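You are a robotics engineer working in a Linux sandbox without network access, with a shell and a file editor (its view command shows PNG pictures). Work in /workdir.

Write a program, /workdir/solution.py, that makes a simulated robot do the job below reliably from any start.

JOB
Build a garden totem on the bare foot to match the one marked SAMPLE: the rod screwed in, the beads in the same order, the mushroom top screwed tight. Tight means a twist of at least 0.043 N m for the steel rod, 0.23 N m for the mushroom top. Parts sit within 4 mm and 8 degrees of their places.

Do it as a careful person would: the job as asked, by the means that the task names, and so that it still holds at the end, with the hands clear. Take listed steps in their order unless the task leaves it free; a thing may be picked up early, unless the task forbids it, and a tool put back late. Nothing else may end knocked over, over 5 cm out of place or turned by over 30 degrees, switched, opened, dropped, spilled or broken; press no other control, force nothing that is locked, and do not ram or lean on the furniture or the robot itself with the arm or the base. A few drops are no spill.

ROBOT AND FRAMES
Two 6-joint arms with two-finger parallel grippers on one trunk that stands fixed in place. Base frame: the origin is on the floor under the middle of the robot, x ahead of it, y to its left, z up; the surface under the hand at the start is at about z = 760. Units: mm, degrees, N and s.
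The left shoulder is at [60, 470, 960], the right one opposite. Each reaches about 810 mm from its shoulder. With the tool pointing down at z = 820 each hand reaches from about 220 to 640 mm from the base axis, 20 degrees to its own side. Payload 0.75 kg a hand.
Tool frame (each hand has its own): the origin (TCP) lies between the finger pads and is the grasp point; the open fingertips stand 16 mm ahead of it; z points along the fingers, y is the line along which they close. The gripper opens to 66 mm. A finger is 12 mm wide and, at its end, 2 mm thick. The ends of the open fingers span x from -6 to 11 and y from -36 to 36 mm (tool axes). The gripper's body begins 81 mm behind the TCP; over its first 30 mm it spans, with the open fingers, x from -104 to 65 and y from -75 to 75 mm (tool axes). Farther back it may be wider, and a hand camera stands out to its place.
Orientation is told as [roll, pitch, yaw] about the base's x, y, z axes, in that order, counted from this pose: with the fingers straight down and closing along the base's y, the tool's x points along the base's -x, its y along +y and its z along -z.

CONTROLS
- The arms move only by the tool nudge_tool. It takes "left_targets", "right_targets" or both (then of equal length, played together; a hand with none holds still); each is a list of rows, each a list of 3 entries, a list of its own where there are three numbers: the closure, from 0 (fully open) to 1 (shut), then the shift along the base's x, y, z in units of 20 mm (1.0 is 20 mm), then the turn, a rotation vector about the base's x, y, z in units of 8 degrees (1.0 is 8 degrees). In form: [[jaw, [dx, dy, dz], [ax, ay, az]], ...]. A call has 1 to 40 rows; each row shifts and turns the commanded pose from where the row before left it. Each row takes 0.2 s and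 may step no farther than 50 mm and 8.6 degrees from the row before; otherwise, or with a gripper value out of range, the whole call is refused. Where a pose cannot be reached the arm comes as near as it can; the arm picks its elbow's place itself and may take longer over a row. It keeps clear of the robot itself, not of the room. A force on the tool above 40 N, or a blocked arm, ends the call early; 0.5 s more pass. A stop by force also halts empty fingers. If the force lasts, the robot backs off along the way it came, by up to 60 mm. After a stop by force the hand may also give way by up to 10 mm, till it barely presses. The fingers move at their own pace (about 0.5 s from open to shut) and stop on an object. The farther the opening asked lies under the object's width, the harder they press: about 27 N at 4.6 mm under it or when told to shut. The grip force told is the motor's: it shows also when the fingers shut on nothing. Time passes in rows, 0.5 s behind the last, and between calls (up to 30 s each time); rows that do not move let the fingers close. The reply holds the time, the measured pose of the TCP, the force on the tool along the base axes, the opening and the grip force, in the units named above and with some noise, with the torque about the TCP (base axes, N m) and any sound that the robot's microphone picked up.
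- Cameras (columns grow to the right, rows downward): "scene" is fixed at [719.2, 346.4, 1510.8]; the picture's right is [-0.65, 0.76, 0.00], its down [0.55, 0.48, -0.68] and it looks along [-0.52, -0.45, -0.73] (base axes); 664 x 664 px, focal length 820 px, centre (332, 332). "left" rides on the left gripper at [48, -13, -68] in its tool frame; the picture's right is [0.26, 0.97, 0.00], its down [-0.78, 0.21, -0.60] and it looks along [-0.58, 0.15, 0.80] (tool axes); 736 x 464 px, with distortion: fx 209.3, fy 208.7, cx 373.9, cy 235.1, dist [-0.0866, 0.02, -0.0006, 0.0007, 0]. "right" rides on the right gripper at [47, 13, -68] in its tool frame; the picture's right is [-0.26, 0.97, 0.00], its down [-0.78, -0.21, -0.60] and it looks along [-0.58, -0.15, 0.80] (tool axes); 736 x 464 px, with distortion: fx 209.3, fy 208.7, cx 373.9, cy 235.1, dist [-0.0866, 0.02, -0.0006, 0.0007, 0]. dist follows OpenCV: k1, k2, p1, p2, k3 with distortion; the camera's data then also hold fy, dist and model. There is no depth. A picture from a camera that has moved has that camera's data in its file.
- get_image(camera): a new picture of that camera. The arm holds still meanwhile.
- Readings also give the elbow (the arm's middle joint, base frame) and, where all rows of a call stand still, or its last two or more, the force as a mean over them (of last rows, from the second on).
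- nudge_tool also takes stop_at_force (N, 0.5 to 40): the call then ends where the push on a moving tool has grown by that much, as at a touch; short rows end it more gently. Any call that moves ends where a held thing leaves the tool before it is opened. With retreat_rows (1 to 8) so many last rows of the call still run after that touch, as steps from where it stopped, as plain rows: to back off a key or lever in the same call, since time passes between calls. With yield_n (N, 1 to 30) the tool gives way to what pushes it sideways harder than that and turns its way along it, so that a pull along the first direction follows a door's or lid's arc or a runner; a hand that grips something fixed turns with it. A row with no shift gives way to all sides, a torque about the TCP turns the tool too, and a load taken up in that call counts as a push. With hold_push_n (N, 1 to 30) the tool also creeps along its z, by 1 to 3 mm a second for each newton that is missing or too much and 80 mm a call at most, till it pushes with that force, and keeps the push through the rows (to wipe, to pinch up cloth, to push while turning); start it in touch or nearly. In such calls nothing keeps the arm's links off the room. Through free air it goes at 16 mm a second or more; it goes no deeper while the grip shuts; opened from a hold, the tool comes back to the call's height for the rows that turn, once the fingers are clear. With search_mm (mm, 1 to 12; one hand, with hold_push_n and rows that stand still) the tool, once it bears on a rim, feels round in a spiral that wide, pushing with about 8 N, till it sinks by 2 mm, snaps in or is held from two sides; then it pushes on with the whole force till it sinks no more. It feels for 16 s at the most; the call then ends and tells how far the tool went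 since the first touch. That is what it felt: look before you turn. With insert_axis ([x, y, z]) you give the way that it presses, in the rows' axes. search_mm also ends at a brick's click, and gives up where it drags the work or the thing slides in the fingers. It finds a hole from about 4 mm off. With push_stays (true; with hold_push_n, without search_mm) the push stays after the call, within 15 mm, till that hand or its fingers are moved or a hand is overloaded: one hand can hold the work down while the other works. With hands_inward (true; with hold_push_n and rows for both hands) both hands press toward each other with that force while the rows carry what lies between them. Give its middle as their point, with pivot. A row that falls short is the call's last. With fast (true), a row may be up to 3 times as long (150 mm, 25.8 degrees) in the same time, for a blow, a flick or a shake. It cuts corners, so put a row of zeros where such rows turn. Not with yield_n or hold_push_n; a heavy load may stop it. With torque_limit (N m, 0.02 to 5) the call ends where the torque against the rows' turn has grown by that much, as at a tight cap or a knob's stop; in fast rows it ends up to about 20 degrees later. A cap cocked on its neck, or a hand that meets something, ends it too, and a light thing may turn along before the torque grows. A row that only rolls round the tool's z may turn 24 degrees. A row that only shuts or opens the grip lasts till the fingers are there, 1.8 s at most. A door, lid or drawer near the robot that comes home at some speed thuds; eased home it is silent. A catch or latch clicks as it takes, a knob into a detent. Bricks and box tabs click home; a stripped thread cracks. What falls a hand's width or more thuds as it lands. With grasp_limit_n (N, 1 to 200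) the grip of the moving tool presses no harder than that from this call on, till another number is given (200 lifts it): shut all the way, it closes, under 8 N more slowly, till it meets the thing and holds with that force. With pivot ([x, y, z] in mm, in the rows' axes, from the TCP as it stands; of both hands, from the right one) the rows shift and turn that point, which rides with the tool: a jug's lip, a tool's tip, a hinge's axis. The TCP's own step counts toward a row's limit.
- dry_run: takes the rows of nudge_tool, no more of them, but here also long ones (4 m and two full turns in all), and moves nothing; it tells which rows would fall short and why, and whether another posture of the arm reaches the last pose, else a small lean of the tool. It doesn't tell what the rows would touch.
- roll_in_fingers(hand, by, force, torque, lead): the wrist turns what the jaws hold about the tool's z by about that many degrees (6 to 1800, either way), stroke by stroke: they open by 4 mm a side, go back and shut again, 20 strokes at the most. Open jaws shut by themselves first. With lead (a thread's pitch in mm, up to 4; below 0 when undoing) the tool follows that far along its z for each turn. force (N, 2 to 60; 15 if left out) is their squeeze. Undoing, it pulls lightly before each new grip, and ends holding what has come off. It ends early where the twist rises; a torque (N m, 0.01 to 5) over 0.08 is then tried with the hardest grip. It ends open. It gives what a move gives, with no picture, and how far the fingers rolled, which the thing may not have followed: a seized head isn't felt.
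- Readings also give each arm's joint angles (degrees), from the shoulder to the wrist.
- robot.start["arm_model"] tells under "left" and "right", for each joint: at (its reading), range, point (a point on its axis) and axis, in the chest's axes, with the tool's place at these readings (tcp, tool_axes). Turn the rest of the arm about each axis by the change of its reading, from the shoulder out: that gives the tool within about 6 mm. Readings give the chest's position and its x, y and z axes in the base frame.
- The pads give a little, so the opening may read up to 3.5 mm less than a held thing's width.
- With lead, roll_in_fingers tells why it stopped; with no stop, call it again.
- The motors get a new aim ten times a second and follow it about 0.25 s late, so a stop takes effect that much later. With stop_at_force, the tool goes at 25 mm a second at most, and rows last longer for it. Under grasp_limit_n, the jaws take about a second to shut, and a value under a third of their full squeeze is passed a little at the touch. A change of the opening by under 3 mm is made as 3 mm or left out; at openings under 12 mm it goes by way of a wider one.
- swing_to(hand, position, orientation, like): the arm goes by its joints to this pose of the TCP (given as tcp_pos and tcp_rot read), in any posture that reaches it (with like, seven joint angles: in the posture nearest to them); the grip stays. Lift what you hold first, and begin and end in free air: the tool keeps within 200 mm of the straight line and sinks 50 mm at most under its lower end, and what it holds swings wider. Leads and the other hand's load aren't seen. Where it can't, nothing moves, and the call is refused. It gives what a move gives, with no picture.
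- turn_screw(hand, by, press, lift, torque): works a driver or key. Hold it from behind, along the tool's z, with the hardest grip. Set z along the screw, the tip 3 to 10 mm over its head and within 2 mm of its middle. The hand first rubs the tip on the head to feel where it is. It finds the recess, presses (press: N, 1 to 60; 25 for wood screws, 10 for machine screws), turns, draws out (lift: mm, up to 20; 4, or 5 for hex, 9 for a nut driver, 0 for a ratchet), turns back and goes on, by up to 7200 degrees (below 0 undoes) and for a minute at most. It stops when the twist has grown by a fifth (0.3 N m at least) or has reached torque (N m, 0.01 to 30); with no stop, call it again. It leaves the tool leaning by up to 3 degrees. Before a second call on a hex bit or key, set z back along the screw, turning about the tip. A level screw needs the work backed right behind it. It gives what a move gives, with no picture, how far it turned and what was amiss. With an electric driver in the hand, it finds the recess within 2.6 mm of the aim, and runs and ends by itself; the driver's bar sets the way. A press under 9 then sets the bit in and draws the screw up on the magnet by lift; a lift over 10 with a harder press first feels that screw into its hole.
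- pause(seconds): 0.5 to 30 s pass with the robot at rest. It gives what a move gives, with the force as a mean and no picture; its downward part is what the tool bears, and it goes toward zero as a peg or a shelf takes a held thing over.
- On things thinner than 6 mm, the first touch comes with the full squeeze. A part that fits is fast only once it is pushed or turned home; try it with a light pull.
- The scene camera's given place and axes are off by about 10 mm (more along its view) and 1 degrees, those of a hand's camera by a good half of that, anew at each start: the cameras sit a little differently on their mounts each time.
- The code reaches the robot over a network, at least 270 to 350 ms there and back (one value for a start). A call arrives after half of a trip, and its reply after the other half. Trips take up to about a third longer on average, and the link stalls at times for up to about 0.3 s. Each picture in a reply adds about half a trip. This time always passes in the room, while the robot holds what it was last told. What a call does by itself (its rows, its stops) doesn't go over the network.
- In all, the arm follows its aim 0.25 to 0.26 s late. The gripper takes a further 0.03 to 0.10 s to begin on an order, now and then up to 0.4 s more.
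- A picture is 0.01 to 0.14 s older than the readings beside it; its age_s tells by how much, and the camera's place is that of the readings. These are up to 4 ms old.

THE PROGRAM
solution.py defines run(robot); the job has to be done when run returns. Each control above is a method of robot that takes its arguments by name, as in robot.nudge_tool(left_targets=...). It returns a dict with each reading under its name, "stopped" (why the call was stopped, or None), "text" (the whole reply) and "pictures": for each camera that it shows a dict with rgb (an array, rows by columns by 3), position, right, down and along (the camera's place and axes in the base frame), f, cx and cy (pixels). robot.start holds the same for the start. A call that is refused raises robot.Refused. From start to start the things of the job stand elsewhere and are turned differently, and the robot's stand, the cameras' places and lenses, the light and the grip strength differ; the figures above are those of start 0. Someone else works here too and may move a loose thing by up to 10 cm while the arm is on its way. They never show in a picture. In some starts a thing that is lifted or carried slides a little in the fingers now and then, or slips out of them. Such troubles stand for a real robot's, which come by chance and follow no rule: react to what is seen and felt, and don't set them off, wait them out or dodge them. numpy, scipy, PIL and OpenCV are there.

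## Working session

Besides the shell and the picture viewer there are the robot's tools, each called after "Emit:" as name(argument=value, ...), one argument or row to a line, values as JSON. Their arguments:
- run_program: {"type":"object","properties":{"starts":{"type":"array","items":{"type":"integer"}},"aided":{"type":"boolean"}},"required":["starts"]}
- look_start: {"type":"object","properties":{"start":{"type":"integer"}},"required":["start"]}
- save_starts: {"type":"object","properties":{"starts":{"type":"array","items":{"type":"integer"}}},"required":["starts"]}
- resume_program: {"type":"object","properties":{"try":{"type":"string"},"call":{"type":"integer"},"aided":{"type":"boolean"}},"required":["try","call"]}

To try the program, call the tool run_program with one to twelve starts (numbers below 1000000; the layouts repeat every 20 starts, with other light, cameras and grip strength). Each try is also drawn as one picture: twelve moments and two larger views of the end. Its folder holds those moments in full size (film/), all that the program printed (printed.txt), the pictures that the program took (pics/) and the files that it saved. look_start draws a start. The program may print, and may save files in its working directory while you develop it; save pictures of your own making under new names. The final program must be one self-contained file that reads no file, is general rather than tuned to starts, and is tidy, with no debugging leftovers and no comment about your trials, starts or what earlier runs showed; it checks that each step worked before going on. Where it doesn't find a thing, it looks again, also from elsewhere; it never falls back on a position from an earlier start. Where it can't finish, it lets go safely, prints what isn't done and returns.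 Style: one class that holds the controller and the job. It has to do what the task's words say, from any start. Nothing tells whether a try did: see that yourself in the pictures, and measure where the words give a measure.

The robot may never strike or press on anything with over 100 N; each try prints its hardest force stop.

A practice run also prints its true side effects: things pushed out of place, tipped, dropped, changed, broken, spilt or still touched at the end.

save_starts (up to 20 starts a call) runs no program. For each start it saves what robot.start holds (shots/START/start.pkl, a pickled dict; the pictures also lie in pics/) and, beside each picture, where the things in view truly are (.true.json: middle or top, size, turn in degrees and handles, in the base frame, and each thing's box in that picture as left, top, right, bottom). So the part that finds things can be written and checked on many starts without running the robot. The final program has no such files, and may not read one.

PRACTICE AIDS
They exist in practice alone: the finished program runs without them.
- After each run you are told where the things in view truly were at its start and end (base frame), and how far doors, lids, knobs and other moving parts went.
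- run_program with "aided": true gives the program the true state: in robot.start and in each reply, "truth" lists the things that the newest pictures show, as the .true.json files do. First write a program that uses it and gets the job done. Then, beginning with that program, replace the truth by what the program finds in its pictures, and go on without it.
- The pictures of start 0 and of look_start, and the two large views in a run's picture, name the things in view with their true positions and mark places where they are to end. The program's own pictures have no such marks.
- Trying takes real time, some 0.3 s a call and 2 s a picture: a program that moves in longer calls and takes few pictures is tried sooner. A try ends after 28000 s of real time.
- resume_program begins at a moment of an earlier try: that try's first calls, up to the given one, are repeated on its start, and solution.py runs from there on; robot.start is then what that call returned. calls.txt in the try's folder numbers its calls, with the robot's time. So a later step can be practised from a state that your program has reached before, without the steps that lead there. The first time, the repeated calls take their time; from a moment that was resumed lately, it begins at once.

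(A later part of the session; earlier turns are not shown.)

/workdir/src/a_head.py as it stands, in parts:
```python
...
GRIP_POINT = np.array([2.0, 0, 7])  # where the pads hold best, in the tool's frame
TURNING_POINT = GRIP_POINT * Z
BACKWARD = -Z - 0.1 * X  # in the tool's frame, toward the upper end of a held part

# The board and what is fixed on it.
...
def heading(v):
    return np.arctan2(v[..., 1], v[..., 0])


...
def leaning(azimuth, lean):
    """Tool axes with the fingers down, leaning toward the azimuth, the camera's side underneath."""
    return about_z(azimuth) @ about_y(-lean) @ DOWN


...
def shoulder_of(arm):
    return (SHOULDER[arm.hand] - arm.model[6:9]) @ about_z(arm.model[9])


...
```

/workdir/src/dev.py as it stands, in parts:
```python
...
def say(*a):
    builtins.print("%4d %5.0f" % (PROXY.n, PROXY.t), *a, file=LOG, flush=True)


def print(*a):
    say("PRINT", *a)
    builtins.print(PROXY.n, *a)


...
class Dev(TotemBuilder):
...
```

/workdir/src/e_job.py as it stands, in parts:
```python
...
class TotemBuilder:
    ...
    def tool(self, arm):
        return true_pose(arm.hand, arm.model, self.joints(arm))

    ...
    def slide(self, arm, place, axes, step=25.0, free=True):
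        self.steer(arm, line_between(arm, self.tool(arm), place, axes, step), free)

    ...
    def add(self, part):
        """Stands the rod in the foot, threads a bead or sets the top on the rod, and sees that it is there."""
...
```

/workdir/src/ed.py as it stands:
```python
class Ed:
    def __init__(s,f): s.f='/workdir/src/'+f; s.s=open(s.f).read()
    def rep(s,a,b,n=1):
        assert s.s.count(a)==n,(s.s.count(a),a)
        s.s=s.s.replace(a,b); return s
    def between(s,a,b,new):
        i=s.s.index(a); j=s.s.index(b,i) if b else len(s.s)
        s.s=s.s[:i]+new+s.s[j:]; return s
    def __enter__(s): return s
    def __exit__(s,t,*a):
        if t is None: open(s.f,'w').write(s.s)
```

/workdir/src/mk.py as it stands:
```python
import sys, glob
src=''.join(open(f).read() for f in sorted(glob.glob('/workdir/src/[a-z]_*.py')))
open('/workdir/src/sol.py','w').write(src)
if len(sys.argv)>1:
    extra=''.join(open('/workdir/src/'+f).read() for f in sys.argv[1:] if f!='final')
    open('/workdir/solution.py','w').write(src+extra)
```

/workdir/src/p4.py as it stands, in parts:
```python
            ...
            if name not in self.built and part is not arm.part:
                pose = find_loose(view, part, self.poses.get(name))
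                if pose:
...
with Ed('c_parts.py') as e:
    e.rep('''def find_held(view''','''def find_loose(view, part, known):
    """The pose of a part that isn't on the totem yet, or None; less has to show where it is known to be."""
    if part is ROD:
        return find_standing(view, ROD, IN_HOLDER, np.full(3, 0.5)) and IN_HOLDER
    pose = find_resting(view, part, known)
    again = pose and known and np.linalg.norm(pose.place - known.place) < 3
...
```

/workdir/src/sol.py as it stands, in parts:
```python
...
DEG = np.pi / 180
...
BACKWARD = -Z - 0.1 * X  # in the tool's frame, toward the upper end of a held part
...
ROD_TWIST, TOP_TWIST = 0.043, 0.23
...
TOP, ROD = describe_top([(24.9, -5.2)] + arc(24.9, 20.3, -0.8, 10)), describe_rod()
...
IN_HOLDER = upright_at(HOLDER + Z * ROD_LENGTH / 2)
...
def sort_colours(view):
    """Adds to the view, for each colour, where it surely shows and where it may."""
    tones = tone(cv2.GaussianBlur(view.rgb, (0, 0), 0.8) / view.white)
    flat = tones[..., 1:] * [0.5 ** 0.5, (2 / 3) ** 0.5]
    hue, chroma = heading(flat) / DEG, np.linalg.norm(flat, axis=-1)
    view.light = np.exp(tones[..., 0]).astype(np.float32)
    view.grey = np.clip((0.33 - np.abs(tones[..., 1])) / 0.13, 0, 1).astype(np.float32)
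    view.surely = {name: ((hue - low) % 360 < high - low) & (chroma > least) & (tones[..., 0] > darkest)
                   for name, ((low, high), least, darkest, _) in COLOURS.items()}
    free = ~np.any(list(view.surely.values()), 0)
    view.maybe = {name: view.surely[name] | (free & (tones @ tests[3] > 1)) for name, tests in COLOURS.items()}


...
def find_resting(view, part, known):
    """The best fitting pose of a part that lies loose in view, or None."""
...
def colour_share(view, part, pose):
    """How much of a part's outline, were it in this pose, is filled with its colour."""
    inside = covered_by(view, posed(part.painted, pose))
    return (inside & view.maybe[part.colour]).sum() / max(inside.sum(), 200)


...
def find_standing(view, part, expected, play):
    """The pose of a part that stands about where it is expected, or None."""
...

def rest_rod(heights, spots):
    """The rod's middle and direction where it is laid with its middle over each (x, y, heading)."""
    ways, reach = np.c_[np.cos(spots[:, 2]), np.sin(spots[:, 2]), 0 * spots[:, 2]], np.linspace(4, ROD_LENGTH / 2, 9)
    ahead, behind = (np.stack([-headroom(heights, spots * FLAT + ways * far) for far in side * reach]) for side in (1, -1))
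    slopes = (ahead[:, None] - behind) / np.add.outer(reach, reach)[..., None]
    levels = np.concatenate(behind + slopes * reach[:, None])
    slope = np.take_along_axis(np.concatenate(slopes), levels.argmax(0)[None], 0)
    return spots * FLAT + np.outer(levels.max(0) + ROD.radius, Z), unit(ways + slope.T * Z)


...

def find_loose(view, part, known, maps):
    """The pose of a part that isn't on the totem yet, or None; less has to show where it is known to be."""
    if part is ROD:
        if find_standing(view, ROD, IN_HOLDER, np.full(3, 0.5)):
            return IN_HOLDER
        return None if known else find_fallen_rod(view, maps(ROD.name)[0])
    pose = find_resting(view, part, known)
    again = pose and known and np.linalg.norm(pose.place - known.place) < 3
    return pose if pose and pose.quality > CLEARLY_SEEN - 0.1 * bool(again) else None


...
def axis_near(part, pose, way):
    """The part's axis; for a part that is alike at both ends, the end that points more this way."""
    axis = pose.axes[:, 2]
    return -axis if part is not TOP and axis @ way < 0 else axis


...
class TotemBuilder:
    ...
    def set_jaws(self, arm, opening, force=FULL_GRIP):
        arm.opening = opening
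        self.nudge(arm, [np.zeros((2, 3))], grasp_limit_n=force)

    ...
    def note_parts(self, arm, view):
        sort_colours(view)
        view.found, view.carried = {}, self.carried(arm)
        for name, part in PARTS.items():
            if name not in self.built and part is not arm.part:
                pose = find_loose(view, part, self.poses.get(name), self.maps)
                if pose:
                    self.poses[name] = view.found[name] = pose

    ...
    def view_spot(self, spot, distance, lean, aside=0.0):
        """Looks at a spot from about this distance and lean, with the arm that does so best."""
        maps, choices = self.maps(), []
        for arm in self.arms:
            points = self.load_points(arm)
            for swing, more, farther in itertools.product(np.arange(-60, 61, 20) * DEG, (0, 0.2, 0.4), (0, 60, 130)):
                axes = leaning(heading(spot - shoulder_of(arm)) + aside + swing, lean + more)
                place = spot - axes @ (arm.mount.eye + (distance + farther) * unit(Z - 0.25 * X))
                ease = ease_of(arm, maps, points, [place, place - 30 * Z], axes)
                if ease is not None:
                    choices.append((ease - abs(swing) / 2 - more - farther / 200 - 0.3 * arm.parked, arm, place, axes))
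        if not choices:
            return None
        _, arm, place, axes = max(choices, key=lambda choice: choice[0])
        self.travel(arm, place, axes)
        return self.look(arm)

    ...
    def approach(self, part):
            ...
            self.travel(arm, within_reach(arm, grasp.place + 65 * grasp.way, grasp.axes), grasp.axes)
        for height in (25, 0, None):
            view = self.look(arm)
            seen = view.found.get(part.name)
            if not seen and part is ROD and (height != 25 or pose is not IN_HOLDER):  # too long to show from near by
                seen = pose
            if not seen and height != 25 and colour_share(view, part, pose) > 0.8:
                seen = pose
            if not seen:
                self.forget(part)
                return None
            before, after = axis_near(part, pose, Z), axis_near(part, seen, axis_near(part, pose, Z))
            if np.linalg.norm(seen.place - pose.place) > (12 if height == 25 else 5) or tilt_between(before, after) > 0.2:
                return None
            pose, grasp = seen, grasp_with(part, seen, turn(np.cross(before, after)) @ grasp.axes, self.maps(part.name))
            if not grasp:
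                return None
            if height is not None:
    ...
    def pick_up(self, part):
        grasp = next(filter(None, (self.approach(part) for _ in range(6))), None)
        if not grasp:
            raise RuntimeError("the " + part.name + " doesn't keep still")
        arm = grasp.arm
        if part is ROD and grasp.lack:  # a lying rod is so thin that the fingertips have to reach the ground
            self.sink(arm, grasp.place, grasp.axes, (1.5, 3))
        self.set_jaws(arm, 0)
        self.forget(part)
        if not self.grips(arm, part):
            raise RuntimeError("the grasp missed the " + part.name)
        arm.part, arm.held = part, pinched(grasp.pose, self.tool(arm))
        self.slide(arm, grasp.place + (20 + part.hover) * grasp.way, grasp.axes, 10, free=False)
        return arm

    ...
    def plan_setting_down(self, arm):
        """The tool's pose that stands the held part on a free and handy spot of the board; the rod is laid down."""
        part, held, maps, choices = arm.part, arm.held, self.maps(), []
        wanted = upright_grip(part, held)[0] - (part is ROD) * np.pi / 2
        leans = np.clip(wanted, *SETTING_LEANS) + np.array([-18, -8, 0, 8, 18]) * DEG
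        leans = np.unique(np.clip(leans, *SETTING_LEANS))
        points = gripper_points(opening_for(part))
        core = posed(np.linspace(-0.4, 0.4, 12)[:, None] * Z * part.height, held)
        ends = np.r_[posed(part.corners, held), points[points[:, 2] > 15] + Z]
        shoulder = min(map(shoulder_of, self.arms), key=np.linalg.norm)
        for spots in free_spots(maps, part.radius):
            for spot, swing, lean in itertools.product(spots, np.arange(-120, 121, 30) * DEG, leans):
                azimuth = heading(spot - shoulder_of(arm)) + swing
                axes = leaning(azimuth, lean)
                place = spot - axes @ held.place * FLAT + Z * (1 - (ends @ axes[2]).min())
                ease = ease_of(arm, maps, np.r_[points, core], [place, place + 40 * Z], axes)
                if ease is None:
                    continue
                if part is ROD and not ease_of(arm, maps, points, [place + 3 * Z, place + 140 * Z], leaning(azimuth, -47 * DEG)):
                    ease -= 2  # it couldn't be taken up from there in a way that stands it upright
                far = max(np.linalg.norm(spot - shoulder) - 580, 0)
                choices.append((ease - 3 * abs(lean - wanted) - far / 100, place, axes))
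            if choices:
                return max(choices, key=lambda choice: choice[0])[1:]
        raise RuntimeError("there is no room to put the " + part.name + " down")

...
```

```bash
cd /workdir; for s in 1 4 ; do echo "=== $s"; sed -n '/DROP/,$p' runs/032_start$s/log.txt | grep -v "  look \|view_spot\|recover" | cut -c1-180 | head -48; done
```

```text
=== 1
  21    39 DROP kind 1
  22    40 PRINT Trouble: test drop
  26    46   height_on_totem view steel rod -> None | true [ 74. -69.   4.] t90 y-91
  26    46   grasp steel rod left pose pose([ 77.  -70.3   4. ] z[-1.0, 0.02, 0.0]) true [ 74. -69.   4.] t90 y-91 q [-41.8  57.7  57.3   9.1  30.  133.4] lean 59 lack 3.0 ease 0.5
  35    61   approach steel rod -> pose([ 95.8 -67.8  11.7] z[0.49, -0.33, -0.81]) | true [ 74. -69.   4.] t90 y-91
  37    65      sink 0.7/-5 2.1/4
  39    69   pick_up steel rod -> left | true [ 75. -28. 107.] t92 y-93
  41    76      held steel rod est [-107.3  180.    42.8] t88 true [-105.  179.   43.] t92 y54 foot [ 0.  0. 15.] t0 y-90 w 6.4
  44    81      sink 0.8/2 0.7/2
  46    84   let_go left 86.76 -> None 
  46    84   set_down left -> None 
  48    88   grasp steel rod left pose pose([-109.8  178.6    4. ] z[-0.85, 0.52, 0.0]) true [-108.  179.    4.] t90 y58 q [-31.2  36.2  97.   -1.4  77.6   7.5] lean 60 lack 8.1 ea
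  55    99   approach steel rod -> pose([-125.7  188.6   17.2] z[-0.44, 0.24, -0.87]) | true [-108.  179.    4.] t90 y58
  57   102      sink -0.5/2 0.2/-4
  59   107   pick_up steel rod -> left | true [-108.  179.  118.] t90 y61
  61   110      held steel rod est [-109.5  180.3   36. ] t89 true [-108.  179.   36.] t90 y61 foot [ 0.  0. 15.] t0 y-90 w 6.8
  64   115      sink -0.1/2 0.7/2
  66   118   let_go left 86.72 -> None 
  66   118   set_down left -> None 
  68   122   grasp steel rod left pose pose([-110.2  179.4    4. ] z[-0.86, 0.5, 0.0]) true [-109.  179.    4.] t90 y59 q [-31.3  36.1  97.2  -1.2  77.5   5.9] lean 60 lack 7.8 eas
  75   133   approach steel rod -> pose([-126.4  188.9   16.9] z[-0.43, 0.25, -0.87]) | true [-109.  179.    4.] t90 y59
  77   136      sink -1.3/3 0.1/-1
  79   141   pick_up steel rod -> left | true [-109.  179.  118.] t90 y61
  81   144      held steel rod est [-109.7  178.8   37.1] t89 true [-109.  178.   37.] t90 y59 foot [ 0.  0. 15.] t0 y-90 w 6.8
  84   149      sink 0.4/2 -1.0/2
  86   152   let_go left 86.73 -> None 
  86   152   set_down left -> None 
  88   156   grasp steel rod left pose pose([-113.1  178.8    4. ] z[-0.85, 0.52, 0.0]) true [-110.  179.    4.] t90 y59 q [-35.5  46.5  84.6   4.8  95.6  -3.9] lean 45 lack 8.9 ea
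  96   170   approach steel rod -> pose([-129.4  185.8   16.4] z[-0.53, 0.49, -0.69]) | true [-110.  179.    4.] t90 y59
  98   173      sink -0.8/1 -0.2/2
 100   177   pick_up steel rod -> left | true [-123.  158.  116.] t90 y62
 102   182      held steel rod est [ -3.1   1.2 191.2] t1 true [ -1.   3. 194.] t178 y37 foot [ 0.  0. 15.] t0 y-90 w 6.6
 128   216      sink -2.5/-2 -2.3/2 -1.8/3 -1.9/1 -2.0/1 -2.7/2 -1.2/0 -1.7/2 -1.3/2 0.8/1 0.9/0 -1.4/2 -0.1/0 0.3/0 -1.3/2 0.1/0 -1.6/1 -0.4/1 -1.4/1 -2.4/1 0.4/0 2.0/1 -1.3/2 -0.
 129   216      held steel rod est [-7.5  8.9 99.6] t0 true [ -6.  10. 102.] t179 y36 foot [ 0.  0. 15.] t0 y-90 w 6.6
 130   218      length felt [-1.7  0.  -1.7]
 132   219      held steel rod est [ -0.9   1.  106.2] t0 true [  1.   2. 106.] t179 y36 foot [ 0.  0. 15.] t0 y-90 w 6.6
 142   233      sink -2.4/2 -1.0/1 1.1/0 -1.0/2 -3.2/-5
 143   233      held steel rod est [-1.   0.1 92.8] t0 true [ 1.  1. 93.] t179 y36 foot [ 0.  0. 15.] t0 y-90 w 6.6
 143   233   touch got 9.2 end [-1.6 -0.5 20.8] true [ 1.  1. 93.] t179 y36 foot [ 0.  0. 15.] t0 y-90
 145   238   let_go left 206.00 -> None 
 146   238   height_on_totem view steel rod -> None | true [12.  4. 90.] t169 y38
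 146   238 PRINT Trouble: the steel rod doesn't show on the totem
 150   246   height_on_totem view steel rod -> None | true [12.  4. 90.] t169 y38
 180   322   approach steel rod RAISED the steel rod isn't found
 180   322   pick_up steel rod RAISED the steel rod isn't found
 180   322 PRINT Trouble: the steel rod isn't found
 184   330   height_on_totem view steel rod -> None | true [12.  4. 90.] t169 y38
 214   408   approach steel rod RAISED the steel rod isn't found
=== 4
  23    42 DROP kind 2
  24    43 PRINT Trouble: test drop
  28    48   height_on_totem view steel rod -> None | true [ 67. -57.  15.] t108 y-151
  46    90   grasp steel rod right pose pose([ 70.2 -59.2  15.3] z[-0.61, 0.74, 0.28]) true [ 67. -57.  15.] t108 y-151 q [ 49.5  68.4  33.8 -37.5  72.2 -57.4] lean 39 lack 7.9 eas
  55   111   approach steel rod -> pose([ 78.4 -74.8  20.9] z[0.53, -0.3, -0.8]) | true [ 67. -57.  15.] t108 y-151
  57   115      sink 0.5/-4 2.6/-2
  58   116   pick_up steel rod RAISED the grasp missed the steel rod
  58   116 PRINT Trouble: the grasp missed the steel rod
  62   123   height_on_totem view steel rod -> None | true [ 73. -51.  15.] t107 y-130
  70   145   grasp steel rod right pose pose([ 76.4 -51.6  14. ] z[-0.6, 0.75, 0.27]) true [ 73. -51.  15.] t107 y-130 q [ 43.9  62.   41.4 -18.1  61.6 -69.2] lean 59 lack 8.8 ease
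  77   157   approach steel rod -> pose([ 84.8 -69.3  22.4] z[0.38, -0.03, -0.93]) | true [ 73. -51.  15.] t107 y-130
  79   160      sink 1.8/-4 1.5/-3
  81   164    # ['stopped in row 5 (right hand): the held thing left the tool; the commanded pose is now the measured one']
  81   164   pick_up steel rod RAISED stopped in row 5 (right hand): the held thing left the tool; the commanded pose is now the measured one
  81   164 PRINT Trouble: stopped in row 5 (right hand): the held thing left the tool; the commanded pose is now the measured one
  86   172   height_on_totem view steel rod -> None | true [ 71. -51.  15.] t107 y-130
 105   220   grasp steel rod right pose pose([ 75.  -55.3  14. ] z[-0.6, 0.75, 0.27]) true [ 71. -51.  15.] t107 y-130 q [ 47.7  67.3  34.  -31.5  69.7 -61.4] lean 47 lack 8.8 ease
 113   240   approach steel rod -> pose([ 83.  -71.7  21.5] z[0.48, -0.22, -0.85]) | true [ 71. -51.  15.] t107 y-130
 115   243      sink -0.3/-4 0.8/3
 117   247    # ['stopped in row 9 (right hand): the held thing left the tool; the commanded pose is now the measured one']
 117   247   pick_up steel rod RAISED stopped in row 9 (right hand): the held thing left the tool; the commanded pose is now the measured one
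 117   247 PRINT Trouble: stopped in row 9 (right hand): the held thing left the tool; the commanded pose is now the measured one
 122   256   height_on_totem view steel rod -> None | true [166. -12.  -6.] t90 y13
 155   348   approach steel rod RAISED the steel rod isn't found
 155   348   pick_up steel rod RAISED the steel rod isn't found
 155   348 PRINT Trouble: the steel rod isn't found
 159   355   height_on_totem view steel rod -> None | true [166. -12.  -6.] t90 y13
 191   441   approach steel rod RAISED the steel rod isn't found
 191   441   pick_up steel rod RAISED the steel rod isn't found
 191   441 PRINT Trouble: the steel rod isn't found
 191   441 == STEP withdraw
 192   445 END [166. -12.  -6.] t90 y13
 192   445 END ('blue bead', '[ -95. -115.   15.] t0 y-90') ('yellow bead', '[ 72. 184.   8.] t0 y-47') ('green bead', '[-158.   58.   10.] t14 y138') ('pink bead', '[-91. 275.  -2
```

```bash
cd /workdir/runs; python3 - <<'EOF'
import glob,re
tot=0;picks={}
for d in sorted(glob.glob('0*_start*')):
    run=int(d[:3])
    if run>=30 or run<14: continue
    try: L=open(d+'/log.txt').read().split('\n')
    except: continue
    tot+=1
    for i,l in enumerate(L):
        m=re.search(r'approach (\w+ \w+) -> pose',l)
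        if m: picks[m[1][-4:]]=picks.get(m[1][-4:],0)+1
        if 'PRINT' in l and 'left the tool' in l:
            prev=[x for x in L[max(0,i-12):i] if 'approach' in x or 'pick_up' in x or 'held ' in x and 'est' in x or 'touch' in x]
            nxt=[x for x in L[i:i+14] if '| true' in x]
            print(d,l[:11],'|',prev[-1][11:75] if prev else '', '=>', nxt[0].split('| true')[1] if nxt else '')
print(tot,picks)
EOF
```

```text
018_start2  140   260  |  =>  [ 0. -1. 92.] t0 y-95
018_start2  206   396  |  =>  [ 0. -1. 92.] t0 y-94
020_start16  269   568  |   pick_up yellow bead RAISED stopped in row 6 (right hand): the  =>  [ 66. -83.   8.] t0 y-82
029_start74  220   442  |   pick_up yellow bead RAISED stopped in row 5 (left hand): the h =>  [-152.  266.   -2.] t0 y-122
029_start74  364   679  |   pick_up mushroom top RAISED stopped in row 5 (left hand): the  =>  [ -7. 132.  22.] t49 y159
54 {' rod': 48, 'bead': 194, ' top': 42}
```

```bash
cd /workdir/src; for f in p1 p2 p3 p4; do echo "--- $f"; head -c 900 $f.py; echo; done; mkdir -p keep; cp [a-e]_*.py keep/; grep -n "IN_HOLDER\|most_lack\|grey\|BACKWARD\|ROD_TWIST" [a-e]_*.py | cut -c1-150
```

```text
--- p1


def run(robot):
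    import pickle
    b = TotemBuilder(robot)
    b.find_board()
    left, right = b.arms
    b.park(right)
    out = []
    scene = make_view(robot.get_image(camera="scene")["pictures"]["scene"])
    def snap(tag):
        v = b.look(left)
        pic = robot.get_image(camera="scene")["pictures"]["scene"]
        out.append((tag, pic, vars(b.tool(left)), left.model.copy(), v.quality, float(b.reading(left, "grip_width"))))
        print(tag, round(v.quality, 2), (left.model[:6] / DEG).round(1))
    spot = scene.eye + 560 * scene.axes[:, 2]
    for lean, az0, rolls in ((0, 0, range(-150, 151, 43)), (55, 10, range(-150, 151, 43)), (60, -110, range(-150, 151, 43)), (100, 20, range(-150, 151, 60))):
        for roll in rolls:
            axes = leaning(az0 * DEG, lean * DEG) @ about_z(roll * DEG)
            q = inverse("left", spot + 90 * axes[:, 2], axes)
            if n
--- p2
from ed import Ed
with Ed('c_parts.py') as e:
    e.rep("grip_level=0.0,\n","grip_level=0.0, turning_level=0.0,\n")
    e.rep("best_lean=25 * DEG, entry","least_lean=-np.pi, entry")
    e.rep("    top.grip_level, top.capture, top.thread = dome[1][1] - 1, 1.6, TOP_THREAD","    top.grip_level = top.turning_level = dome[1][1] - 1\n    top.capture, top.thread = 1.6, TOP_THREAD")
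    e.rep("    rod.grip_level, rod.entry, rod.capture, rod.least_slide, rod.thread = end - 22, FOOT_HEIGHT, 1.5, 4.5, ROD_THREAD",
          "    rod.grip_level, rod.turning_level, rod.least_lean = 48 - end, end - 22, 24 * DEG\n    rod.entry, rod.capture, rod.least_slide, rod.thread = FOOT_HEIGHT, 1.5, 4.5, ROD_THREAD")
with Ed('e_job.py') as e:
    e.rep("            holds.append((arm, held.axes.T, worth - abs(lean - part.best_lean) / 3 - 0.1 * arm.parked))",
          "            if lean > part.least_lean:\n      
--- p3
from ed import Ed
with Ed('b_cam.py') as e:
    e.between('def find_mount(view, opening):','# The board\n','''def find_mount(view, opening):
    """Corrects a view, told in the tool's frame, by where the dark fingers show in it."""
    fingers, light = [solid(corners) for corners in finger_corners(opening)], view.rgb.max(-1)
    shade = np.percentile(light[np.any([covered_by(view, body.corners) for body in fingers], 0)], 30)
    backdrop = np.clip((cv2.GaussianBlur(light, (0, 0), 1.0) / shade - 1.4) / 1.2, 0, 1).astype(np.float32)
    spread = np.repeat([6, 0.01], 3)

    def finger_edges(step):
        found = outline(fingers, shifted(view, step))
        return subset(found, (found.points[:, 2] > -20) & (found.behind < 0))

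    def sharpened(state):
        for reach, blurs in FIT_STAGES:
            edges = finger_edges(state)
            behind = cross_sections(backdrop, edges, reach
--- p4
from ed import Ed
with Ed('a_head.py') as e:
    e.rep("GRIP_POINT = np.array([3.0, 0, 7])","GRIP_POINT = np.array([2.0, 0, 7])")
with Ed('b_cam.py') as e:
    e.rep("    FITS[:] = fits\n","")
    e.rep("FITS = []\n","")
    e.rep("def tone(colour):",'''def covered_by(view, corners):
    """The pixels that a convex body with these corners takes up."""
    mask = np.zeros(view.rgb.shape[:2], np.uint8)
    corners = corners[(corners - view.eye) @ view.axes[:, 2] > 10]
    if len(corners):
        cv2.fillConvexPoly(mask, cv2.convexHull(project(view, corners).clip(-2000, 2000).astype(np.int32)), 1)
    return mask > 0


def tone(colour):''')
with Ed('c_parts.py') as e:
    e.between("def covered_by(view, corners):","def find_resting","")
    e.rep("48 - end, end - 22, 24 * DEG","48 - end, end - 22, 29 * DEG")
    e.rep("PARTS = {part.name: part for part in BEADS + [TOP, ROD]}\n","PARTS = {p
a_head.py:28:BACKWARD = -Z - 0.1 * X  # in the tool's frame, toward the upper end of a held part
a_head.py:39:ROD_TWIST, TOP_TWIST = 0.043, 0.23
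a_head.py:41:# Colours of upward faces against the grey of the foot, and the shade on upright faces.
b_cam.py:264:    """The colour of the foot's grey in this picture, judged by the board's wood; None if little shows."""
c_parts.py:11:                  least_lean=-np.pi, most_lack=8.0, entry=ROD_TIP, hover=20.0, capture=3.0, thread=0.0, steadiness=10.0)
c_parts.py:41:    rod.grip_level, rod.turning_level, rod.least_lean, rod.most_lack = 48 - end, end - 22, 29 * DEG, 9.0
c_parts.py:60:IN_HOLDER = upright_at(HOLDER + Z * ROD_LENGTH / 2)
c_parts.py:74:    view.grey = np.clip((0.33 - np.abs(tones[..., 1])) / 0.13, 0, 1).astype(np.float32)
c_parts.py:302:    """The pose of the rod where it lies as a grey bar on the warm wood or paper, or None."""
c_parts.py:303:    ways = rays(view, np.argwhere(cv2.morphologyEx(view.grey, cv2.MORPH_TOPHAT, np.ones((21, 21))) > 0.7)[:, ::-1])
c_parts.py:312:        left, middle, right = (pick_up_colours(view.grey, project(view, line + side * across)) for side in (-1, 0, 1))
c_parts.py:323:        if find_standing(view, ROD, IN_HOLDER, np.full(3, 0.5)):
c_parts.py:324:            return IN_HOLDER
d_room.py:118:    up = axis_near(part, held, BACKWARD)
d_room.py:124:    return held.place - axis_near(part, held, BACKWARD) * part.height / 2
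d_room.py:134:    place = pose.place + axis_near(part, pose, axes @ BACKWARD) * part.grip_level - axes @ GRIP_POINT
d_room.py:138:    return Record(place=place, axes=axes, way=way, pose=pose, lack=max(lack, 0)) if lack < part.most_lack else None
e_job.py:25:        self.foot, self.poses = np.zeros(3), {ROD.name: IN_HOLDER}
e_job.py:333:                    grasp.aloft = within_reach(arm, grasp.place + 140 * (-axes[:, 2] if pose is IN_HOLDER else Z), axes)
e_job.py:372:        if grasp.ease < 0.3 or pose is IN_HOLDER:
e_job.py:381:            if not seen and part is ROD and (height != 25 or pose is not IN_HOLDER):  # too long to show from near by
```

```bash
cd /workdir/src; cat > /tmp/e4.py <<'EOF'
import sys; sys.path.insert(0,'/workdir/src')
from ed import Ed
with Ed('a_head.py') as e:
    e.rep("BACKWARD = -Z - 0.1 * X  # in the tool's frame, toward the upper end of a held part\n","")
    e.rep("ROD_TWIST, TOP_TWIST = 0.043, 0.23","TOP_TWIST = 0.23  # N m")
with Ed('c_parts.py') as e:
    e.rep("least_lean=-np.pi, most_lack=8.0, entry","least_lean=-np.pi, entry")
    e.rep("rod.least_lean, rod.most_lack = 48 - end, end - 22, 29 * DEG, 9.0","rod.least_lean = 48 - end, end - 22, 29 * DEG")
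    e.between("    view.grey =","    view.surely =","")
    e.between("def rest_rod(","def find_loose(","")
    e.between("def find_loose(","    pose = find_resting(",'''def find_loose(view, part, known):
    """The pose of a part that isn't on the totem yet, or None; less has to show where it is known to be."""
    if part is ROD:
        return find_standing(view, ROD, IN_HOLDER, np.full(3, 0.5)) and IN_HOLDER
''')
with Ed('d_room.py') as e:
    e.rep("axis_near(part, held, BACKWARD)","axis_near(part, held, -Z)",2)
    e.rep("axis_near(part, pose, axes @ BACKWARD)","axis_near(part, pose, -axes[:, 2])")
    e.rep("part.most_lack","8")
with Ed('e_job.py') as e:
    e.rep("self.poses.get(name), self.maps)","self.poses.get(name))")
    e.rep("pose is IN_HOLDER","part is ROD",2)
    e.between("            if not seen and part is ROD","            if not seen:\n",'''            if not seen and height != 25 and (part is ROD or colour_share(view, part, pose) > 0.8):
                seen = pose
''')
    e.between("        if part is ROD and grasp.lack:","        self.set_jaws(arm, 0)\n        self.forget","")
    e.between("                if ease is None:\n                    continue\n                if part is ROD and not","            if choices:",'''                if ease is not None:
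                    far = max(np.linalg.norm(spot - shoulder) - 580, 0)
                    choices.append((ease - 3 * abs(lean - wanted) - far / 100, place, axes))
''')
EOF
python3 /tmp/e4.py; python3 mk.py; diff <(sed -n '1,/development layer/p' ../runs/029_start74/solution.py) sol.py
```

```text
38c38
< ROD_TWIST, TOP_TWIST = 0.043, 0.23
---
> TOP_TWIST = 0.23  # N m
815a816
>     unseen = Record(place=expected.place, axes=expected.axes, quality=0.0)
817c818
<         return Record(place=expected.place, axes=expected.axes, quality=0.0)
---
>         return unseen
829a831,832
>     if len(edges.points) < 20:
>         return unseen
898a902,909
> def free_spots(maps, radius):
>     """Two lists of spots on the board: those with room all round, and all that a part of this radius fits on."""
>     spots = box(range(-110, 41, 30), range(-210, 211, 30), (0,))
>     free = [spot for spot in spots if headroom(maps[4], spot + circle(8) * radius).min() >= 0]
>     return [spot for spot in free if np.linalg.norm(spot) > 100 and spot[1] > -100
>             and headroom(maps[14], spot + circle(8) * 18).min() >= 0], free
> 
> 
978c989
<     up = axis_near(part, held, -Z - 0.1 * X)
---
>     up = axis_near(part, held, -Z)
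984c995
<     return held.place - axis_near(part, held, -Z - 0.1 * X) * part.height / 2
---
>     return held.place - axis_near(part, held, -Z) * part.height / 2
994c1005
<     place = pose.place + axis_near(part, pose, Z) * part.grip_level - axes @ GRIP_POINT
---
>     place = pose.place + axis_near(part, pose, -axes[:, 2]) * part.grip_level - axes @ GRIP_POINT
1431a1443
>         self.forget(part)
1434d1445
<         self.forget(part)
1450a1462,1463
>         leans = np.clip(wanted, *SETTING_LEANS) + np.array([-18, -8, 0, 8, 18]) * DEG
>         leans = np.unique(np.clip(leans, *SETTING_LEANS))
1451a1465,1466
>         core = posed(np.linspace(-0.4, 0.4, 12)[:, None] * Z * part.height, held)
>         ends = np.r_[posed(part.corners, held), points[points[:, 2] > 15] + Z]
1453,1465c1468,1479
<         spots = [spot for spot in box(range(-110, 41, 30), range(-90, 211, 30), (0,))
<                  if np.linalg.norm(spot) > 100 and headroom(maps[14], spot + circle(8) * 18).min() >= 0]
<         leans = np.unique(np.clip(np.clip(wanted, *SETTING_LEANS) + np.array([-18, -8, 0, 8, 18]) * DEG, *SETTING_LEANS))
<         for spot, swing, lean in itertools.product(spots, np.arange(-120, 121, 30) * DEG, leans):
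<             axes = leaning(heading(spot - shoulder_of(arm)) + swing, lean)
<             place = spot - axes @ held.place * FLAT + Z * (1 - (posed(part.corners, held) @ axes[2]).min())
<             ease = ease_of(arm, maps, points, [place, place + 40 * Z], axes)
<             if ease is not None:
<                 far = max(np.linalg.norm(spot - shoulder) - 580, 0)
<                 choices.append((ease - 3 * abs(lean - wanted) - far / 100, place, axes))
<         if not choices:
<             raise RuntimeError("there is no room to put the " + part.name + " down")
<         return max(choices, key=lambda choice: choice[0])[1:]
---
>         for spots in free_spots(maps, part.radius):
>             for spot, swing, lean in itertools.product(spots, np.arange(-120, 121, 30) * DEG, leans):
>                 azimuth = heading(spot - shoulder_of(arm)) + swing
>                 axes = leaning(azimuth, lean)
>                 place = spot - axes @ held.place * FLAT + Z * (1 - (ends @ axes[2]).min())
>                 ease = ease_of(arm, maps, np.r_[points, core], [place, place + 40 * Z], axes)
>                 if ease is not None:
>                     far = max(np.linalg.norm(spot - shoulder) - 580, 0)
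>                     choices.append((ease - 3 * abs(lean - wanted) - far / 100, place, axes))
>             if choices:
>                 return max(choices, key=lambda choice: choice[0])[1:]
>         raise RuntimeError("there is no room to put the " + part.name + " down")
1510a1525
>         end = lower_end(arm.part, arm.held)
1513c1528
<         self.settle(arm, self.place_over(arm, axes, 4), axes, lower_end(arm.part, arm.held), 0.5)
---
>         self.settle(arm, self.place_over(arm, axes, 4), axes, end, 0.5)
1515c1530,1534
<         return self.depth_in(arm)
---
>         reached = self.depth_in(arm)
>         if arm.part is ROD and 0.3 < reached < 2:  # caught on the hole's chamfer
>             self.settle(arm, self.place_over(arm, axes, -ROD_LEAD_IN), axes, end, 0.5, 3)
>             reached = self.depth_in(arm)
>         return reached
1661c1680
<             except (RuntimeError, self.robot.Refused) as trouble:
---
>             except Exception as trouble:
1693,1695d1711
< 
< 
< # ---- development layer: logging only ----
```

```bash
cd /workdir/src; cat > /tmp/e5.py <<'EOF'
import sys; sys.path.insert(0,'/workdir/src')
from ed import Ed
with Ed('a_head.py') as e:
    e.rep("TURNING_POINT = GRIP_POINT * Z\n","TURNING_POINT = GRIP_POINT * Z\nBACKWARD = -Z - 0.1 * X  # in the tool's frame, toward the upper end of a held part\n")
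with Ed('d_room.py') as e:
    e.rep("axis_near(part, held, -Z)","axis_near(part, held, BACKWARD)",2)
    e.rep("axis_near(part, pose, -axes[:, 2])","axis_near(part, pose, Z)")
with Ed('e_job.py') as e:
    e.rep('''                azimuth = heading(spot - shoulder_of(arm)) + swing
                axes = leaning(azimuth, lean)
''','''                axes = leaning(heading(spot - shoulder_of(arm)) + swing, lean)
''')
EOF
python3 /tmp/e5.py
cat > p5.py <<'EOF'

# experiment: let parts fall just after lifting, then recover
_pick = Dev.pick_up
CHANCE, DROPPED = None, set()
def pick_up(s, part):
    global CHANCE
    CHANCE = CHANCE or np.random.default_rng(int(abs(s.robot.start["left_tcp_pos"][0] * 1000 + s.robot.start["right_tcp_pos"][2] * 10)))
    arm = _pick(s, part)
    if part is ROD or part.name in DROPPED or (part is not TOP and CHANCE.random() < 0.4): return arm
    DROPPED.add(part.name); tool = s.tool(arm); more = CHANCE.uniform(0, 35)
    s.slide(arm, tool.place + Z * more, tool.axes, 10, free=False)
    say("DROP", part.name, "more %d" % more)
    s.set_jaws(arm, 2 * part.radius + 4)
    raise RuntimeError("test drop")
Dev.pick_up = pick_up
EOF
python3 mk.py dev.py p5.py
```

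```text
(no output)
```

Emit:
run_program(
  starts=[200,201,203,205,206,208,210,211],
  aided=true,
)

```text
start 200: the program ran to its end; ended at 887 s after 484 calls; force stops 0; side effects: none; picture: runs/033_start200/film.png
truly, at the start (base frame, mm): blue bead middle [305.0, -56.0, 785.0], turned 60.0 degrees; yellow bead middle [306.0, -153.0, 778.0], turned -118.0 degrees; green bead middle [484.0, -146.0, 788.0], turned -23.0 degrees; pink bead middle [303.0, 231.0, 768.0], turned 177.0 degrees; purple bead middle [450.0, 66.0, 783.0], turned -89.0 degrees; steel rod middle [415.0, -135.0, 842.0], turned -90.0 degrees; mushroom top middle [369.0, 152.0, 790.0], turned -52.0 degrees; sample totem middle [457.0, -235.0, 866.0], turned -90.0 degrees; bare totem foot middle [425.0, -50.0, 785.0], turned -90.0 degrees; totem board middle [395.0, -50.0, 780.0], turned -90.0 degrees; phone middle [659.0, 183.0, 765.0], turned -126.0 degrees; painted plate middle [699.0, -117.0, 771.0], turned -90.0 degrees
truly, at the end (base frame, mm): blue bead middle [424.0, -49.0, 815.0], turned 72.0 degrees; yellow bead middle [425.0, -50.0, 838.0], turned -98.0 degrees; green bead middle [425.0, -50.0, 863.0], turned 83.0 degrees; pink bead middle [425.0, -49.0, 889.0], turned -127.0 degrees; purple bead middle [425.0, -49.0, 909.0], turned -95.0 degrees; steel rod middle [425.0, -49.0, 862.0], turned -56.0 degrees; mushroom top middle [425.0, -49.0, 942.0], turned -108.0 degrees; sample totem middle [457.0, -235.0, 866.0], turned -90.0 degrees
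truly, parts that move: phone side button slides from 0 (shut) to 1 (open) mm: -0 at the start, -0 to -0 on the way, -0 at the end
168 Trouble: test drop
275 Trouble: test drop
377 Trouble: test drop

start 201: the program ran to its end; ended at 995 s after 567 calls; force stops 0; side effects: none; picture: runs/033_start201/film.png
truly, at the start (base frame, mm): blue bead middle [348.0, 12.0, 785.0], turned 70.0 degrees; yellow bead middle [464.0, 265.0, 778.0], turned 45.0 degrees; green bead middle [318.0, -141.0, 780.0], turned 175.0 degrees; pink bead middle [526.0, 380.0, 768.0], turned -165.0 degrees; purple bead middle [312.0, 212.0, 777.0], turned 86.0 degrees; steel rod middle [465.0, 15.0, 842.0], turned -90.0 degrees; mushroom top middle [383.0, 100.0, 790.0], turned -101.0 degrees; sample totem middle [507.0, -85.0, 866.0], turned -90.0 degrees; bare totem foot middle [475.0, 100.0, 785.0], turned -90.0 degrees; totem board middle [445.0, 100.0, 780.0], turned -90.0 degrees
truly, at the end (base frame, mm): blue bead middle [475.0, 100.0, 815.0], turned 107.0 degrees; yellow bead middle [475.0, 99.0, 838.0], turned 30.0 degrees; green bead middle [475.0, 100.0, 863.0], turned -170.0 degrees; pink bead middle [476.0, 100.0, 889.0], turned -135.0 degrees; purple bead middle [476.0, 100.0, 909.0], turned 37.0 degrees; mushroom top middle [475.0, 100.0, 942.0], turned -177.0 degrees
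truly, parts that move: phone side button slides from 0 (shut) to 1 (open) mm: -0 at the start, -0 to -0 on the way, -0 at the end
210 Trouble: test drop
272 Trouble: the green bead doesn't keep still
303 Trouble: the green bead doesn't keep still
319 Trouble: test drop
364 Trouble: test drop
415 Trouble: test drop
466 Trouble: test drop
482 Trouble: stopped in row 6 (left hand): the held thing left the tool; the commanded pose is now the measured one

start 203: the program ran to its end; ended at 764 s after 439 calls; force stops 0; side effects: none; picture: runs/033_start203/film.png
truly, at the start (base frame, mm): blue bead middle [265.0, -36.0, 780.0], turned 18.0 degrees; yellow bead middle [497.0, 324.0, 768.0], turned -156.0 degrees; green bead middle [460.0, -55.0, 788.0], turned 160.0 degrees; pink bead middle [349.0, 273.0, 778.0], turned -24.0 degrees; purple bead middle [380.0, 132.0, 783.0], turned -90.0 degrees; steel rod middle [415.0, -35.0, 842.0], turned -90.0 degrees; mushroom top middle [379.0, 194.0, 790.0], turned -93.0 degrees; bare totem foot middle [425.0, 50.0, 785.0], turned -90.0 degrees; totem board middle [395.0, 50.0, 780.0], turned -90.0 degrees; dusty tile middle [605.0, -600.0, 763.0], turned -104.0 degrees; sample totem middle [457.0, -135.0, 866.0], turned -90.0 degrees
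truly, at the end (base frame, mm): blue bead middle [425.0, 49.0, 815.0], turned 74.0 degrees; yellow bead middle [425.0, 49.0, 838.0], turned -124.0 degrees; green bead middle [425.0, 50.0, 863.0], turned 147.0 degrees; pink bead middle [425.0, 49.0, 889.0], turned -37.0 degrees; purple bead middle [425.0, 49.0, 909.0], turned -37.0 degrees; mushroom top middle [425.0, 49.0, 942.0], turned 179.0 degrees
266 Trouble: test drop
311 Trouble: test drop
355 Trouble: test drop

start 205: the program ran to its end; ended at 895 s after 383 calls; force stops 0; side effects: totem blue on the floor; picture: runs/033_start205/film.png
truly, at the start (base frame, mm): blue bead middle [314.0, -138.0, 780.0], turned -167.0 degrees; yellow bead middle [549.0, 191.0, 778.0], turned -170.0 degrees; green bead middle [420.0, -188.0, 788.0], turned -76.0 degrees; pink bead middle [417.0, 248.0, 774.0], turned -22.0 degrees; purple bead middle [346.0, 105.0, 783.0], turned 134.0 degrees; steel rod middle [465.0, -85.0, 842.0], turned -90.0 degrees; mushroom top middle [365.0, -43.0, 790.0], turned -147.0 degrees; bare totem foot middle [475.0, 0.0, 785.0], turned -90.0 degrees; totem board middle [445.0, 0.0, 780.0], turned -90.0 degrees; sample totem middle [507.0, -185.0, 866.0], turned -90.0 degrees
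truly, at the end (base frame, mm): blue bead middle [343.0, -154.0, 15.0], turned -156.0 degrees; yellow bead middle [549.0, 191.0, 778.0], turned -170.0 degrees; green bead middle [420.0, -188.0, 788.0], turned -76.0 degrees; pink bead middle [417.0, 249.0, 774.0], turned -22.0 degrees; purple bead middle [346.0, 105.0, 783.0], turned 134.0 degrees; steel rod middle [475.0, 0.0, 862.0], turned -87.0 degrees; mushroom top middle [365.0, -43.0, 790.0], turned -147.0 degrees
210 Trouble: test drop
244 Trouble: the blue bead isn't found
278 Trouble: the blue bead isn't found
312 Trouble: the blue bead isn't found
346 Trouble: the blue bead isn't found
380 Trouble: the blue bead isn't found
380 Not done: threading the blue bead, threading the yellow bead, threading the green bead, threading the pink bead, threading the purple bead, setting the top on the rod, screwing the top tight

start 206: the program ran to its end; ended at 940 s after 515 calls; force stops 0; side effects: none; picture: runs/033_start206/film.png
truly, at the start (base frame, mm): blue bead middle [306.0, -317.0, 785.0], turned -117.0 degrees; yellow bead middle [308.0, 71.0, 768.0], turned 58.0 degrees; green bead middle [321.0, -419.0, 788.0], turned 47.0 degrees; pink bead middle [271.0, -199.0, 778.0], turned -116.0 degrees; purple bead middle [249.0, -8.0, 783.0], turned 154.0 degrees; steel rod middle [365.0, -285.0, 842.0], turned -90.0 degrees; mushroom top middle [378.0, -118.0, 790.0], turned 85.0 degrees; sample totem middle [407.0, -385.0, 866.0], turned -90.0 degrees; bare totem foot middle [375.0, -200.0, 785.0], turned -90.0 degrees; totem board middle [345.0, -200.0, 780.0], turned -90.0 degrees
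truly, at the end (base frame, mm): blue bead middle [376.0, -200.0, 815.0], turned -94.0 degrees; yellow bead middle [377.0, -199.0, 838.0], turned 0.0 degrees; green bead middle [376.0, -199.0, 863.0], turned 114.0 degrees; pink bead middle [377.0, -199.0, 889.0], turned -113.0 degrees; purple bead middle [376.0, -199.0, 909.0], turned 120.0 degrees; steel rod middle [376.0, -199.0, 862.0], turned 10.0 degrees; mushroom top middle [376.0, -199.0, 942.0], turned 113.0 degrees; sample totem middle [408.0, -384.0, 866.0], turned -90.0 degrees; bare totem foot middle [376.0, -200.0, 785.0], turned -89.0 degrees; totem board middle [346.0, -199.0, 780.0], turned -90.0 degrees
truly, parts that move: phone side button slides from 0 (shut) to 1 (open) mm: -0 at the start, -0 to -0 on the way, -0 at the end
187 Trouble: test drop
233 Trouble: test drop
310 Trouble: test drop
326 Trouble: stopped in row 5 (right hand): the held thing left the tool; the commanded pose is now the measured one
370 Trouble: test drop
414 Trouble: test drop

start 208: the program ran to its end; ended at 1062 s after 615 calls; force stops 0; side effects: none; picture: runs/033_start208/film.png
truly, at the start (base frame, mm): blue bead middle [314.0, 73.0, 785.0], turned -24.0 degrees; yellow bead middle [424.0, 65.0, 778.0], turned 66.0 degrees; green bead middle [296.0, -96.0, 788.0], turned 5.0 degrees; pink bead middle [408.0, 145.0, 778.0], turned 88.0 degrees; purple bead middle [486.0, 134.0, 783.0], turned 172.0 degrees; steel rod middle [415.0, -135.0, 842.0], turned -90.0 degrees; mushroom top middle [293.0, -7.0, 790.0], turned -123.0 degrees; sample totem middle [457.0, -235.0, 866.0], turned -90.0 degrees; bare totem foot middle [425.0, -50.0, 785.0], turned -90.0 degrees; totem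 board middle [395.0, -50.0, 780.0], turned -90.0 degrees; painted plate middle [699.0, -118.0, 771.0], turned -90.0 degrees; phone middle [659.0, 183.0, 765.0], turned -126.0 degrees
truly, at the end (base frame, mm): blue bead middle [426.0, -51.0, 815.0], turned -44.0 degrees; yellow bead middle [427.0, -50.0, 838.0], turned 64.0 degrees; green bead middle [427.0, -50.0, 863.0], turned -5.0 degrees; pink bead middle [426.0, -50.0, 889.0], turned 107.0 degrees; purple bead middle [426.0, -50.0, 909.0], turned 158.0 degrees; mushroom top middle [426.0, -50.0, 942.0], turned -159.0 degrees; sample totem middle [458.0, -234.0, 866.0], turned -90.0 degrees
161 Trouble: test drop
316 Trouble: test drop
367 Trouble: test drop
430 Trouble: test drop
479 Trouble: test drop

start 210: the program ran to its end; ended at 625 s after 314 calls; force stops 0; side effects: none; picture: runs/033_start210/film.png
truly, at the start (base frame, mm): blue bead middle [306.0, -134.0, 785.0], turned 2.0 degrees; yellow bead middle [425.0, 201.0, 773.0], turned 107.0 degrees; green bead middle [470.0, -150.0, 788.0], turned -137.0 degrees; pink bead middle [267.0, 134.0, 773.0], turned 167.0 degrees; purple bead middle [416.0, 123.0, 783.0], turned -10.0 degrees; steel rod middle [415.0, -135.0, 842.0], turned -90.0 degrees; mushroom top middle [298.0, -27.0, 790.0], turned -89.0 degrees; sample totem middle [457.0, -235.0, 866.0], turned -90.0 degrees; bare totem foot middle [425.0, -50.0, 785.0], turned -90.0 degrees; totem board middle [395.0, -50.0, 780.0], turned -90.0 degrees; painted plate middle [699.0, -118.0, 771.0], turned -90.0 degrees; phone middle [659.0, 183.0, 765.0], turned -126.0 degrees
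truly, at the end (base frame, mm): blue bead middle [306.0, -134.0, 785.0], turned 2.0 degrees; yellow bead middle [425.0, 201.0, 773.0], turned 107.0 degrees; green bead middle [470.0, -150.0, 788.0], turned -137.0 degrees; pink bead middle [267.0, 134.0, 773.0], turned 166.0 degrees; purple bead middle [416.0, 123.0, 783.0], turned -10.0 degrees; steel rod middle [475.0, -129.0, 774.0], turned 76.0 degrees; mushroom top middle [298.0, -27.0, 790.0], turned -89.0 degrees; sample totem middle [457.0, -235.0, 866.0], turned -90.0 degrees
141 Trouble: the steel rod doesn't show on the totem
175 Trouble: the steel rod isn't found
209 Trouble: the steel rod isn't found
243 Trouble: the steel rod isn't found
277 Trouble: the steel rod isn't found
311 Trouble: the steel rod isn't found
311 Not done: standing the rod in the foot, screwing the rod tight, threading the blue bead, threading the yellow bead, threading the green bead, threading the pink bead, threading the purple bead, setting the top on the rod, screwing the top tight

start 211: the program ran to its end; ended at 1110 s after 561 calls; force stops 0; side effects: none; picture: runs/033_start211/film.png
truly, at the start (base frame, mm): blue bead middle [376.0, -123.0, 783.0], turned 149.0 degrees; yellow bead middle [515.0, 275.0, 768.0], turned 118.0 degrees; green bead middle [408.0, -205.0, 788.0], turned -89.0 degrees; pink bead middle [436.0, 148.0, 778.0], turned 105.0 degrees; purple bead middle [439.0, 23.0, 783.0], turned 107.0 degrees; steel rod middle [515.0, -85.0, 842.0], turned -90.0 degrees; mushroom top middle [540.0, 128.0, 790.0], turned -49.0 degrees; sample totem middle [557.0, -185.0, 866.0], turned -90.0 degrees; totem board middle [495.0, 0.0, 780.0], turned -90.0 degrees; bare totem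 foot middle [525.0, 0.0, 785.0], turned -90.0 degrees
truly, at the end (base frame, mm): blue bead middle [526.0, 0.0, 815.0], turned -156.0 degrees; yellow bead middle [526.0, 1.0, 838.0], turned -17.0 degrees; green bead middle [526.0, 0.0, 863.0], turned -174.0 degrees; pink bead middle [527.0, 1.0, 889.0], turned 177.0 degrees; purple bead middle [526.0, 1.0, 909.0], turned 73.0 degrees; mushroom top middle [526.0, 1.0, 942.0], turned -137.0 degrees
249 Trouble: test drop
296 Trouble: test drop
346 Trouble: test drop
392 Trouble: test drop
440 Trouble: test drop
```

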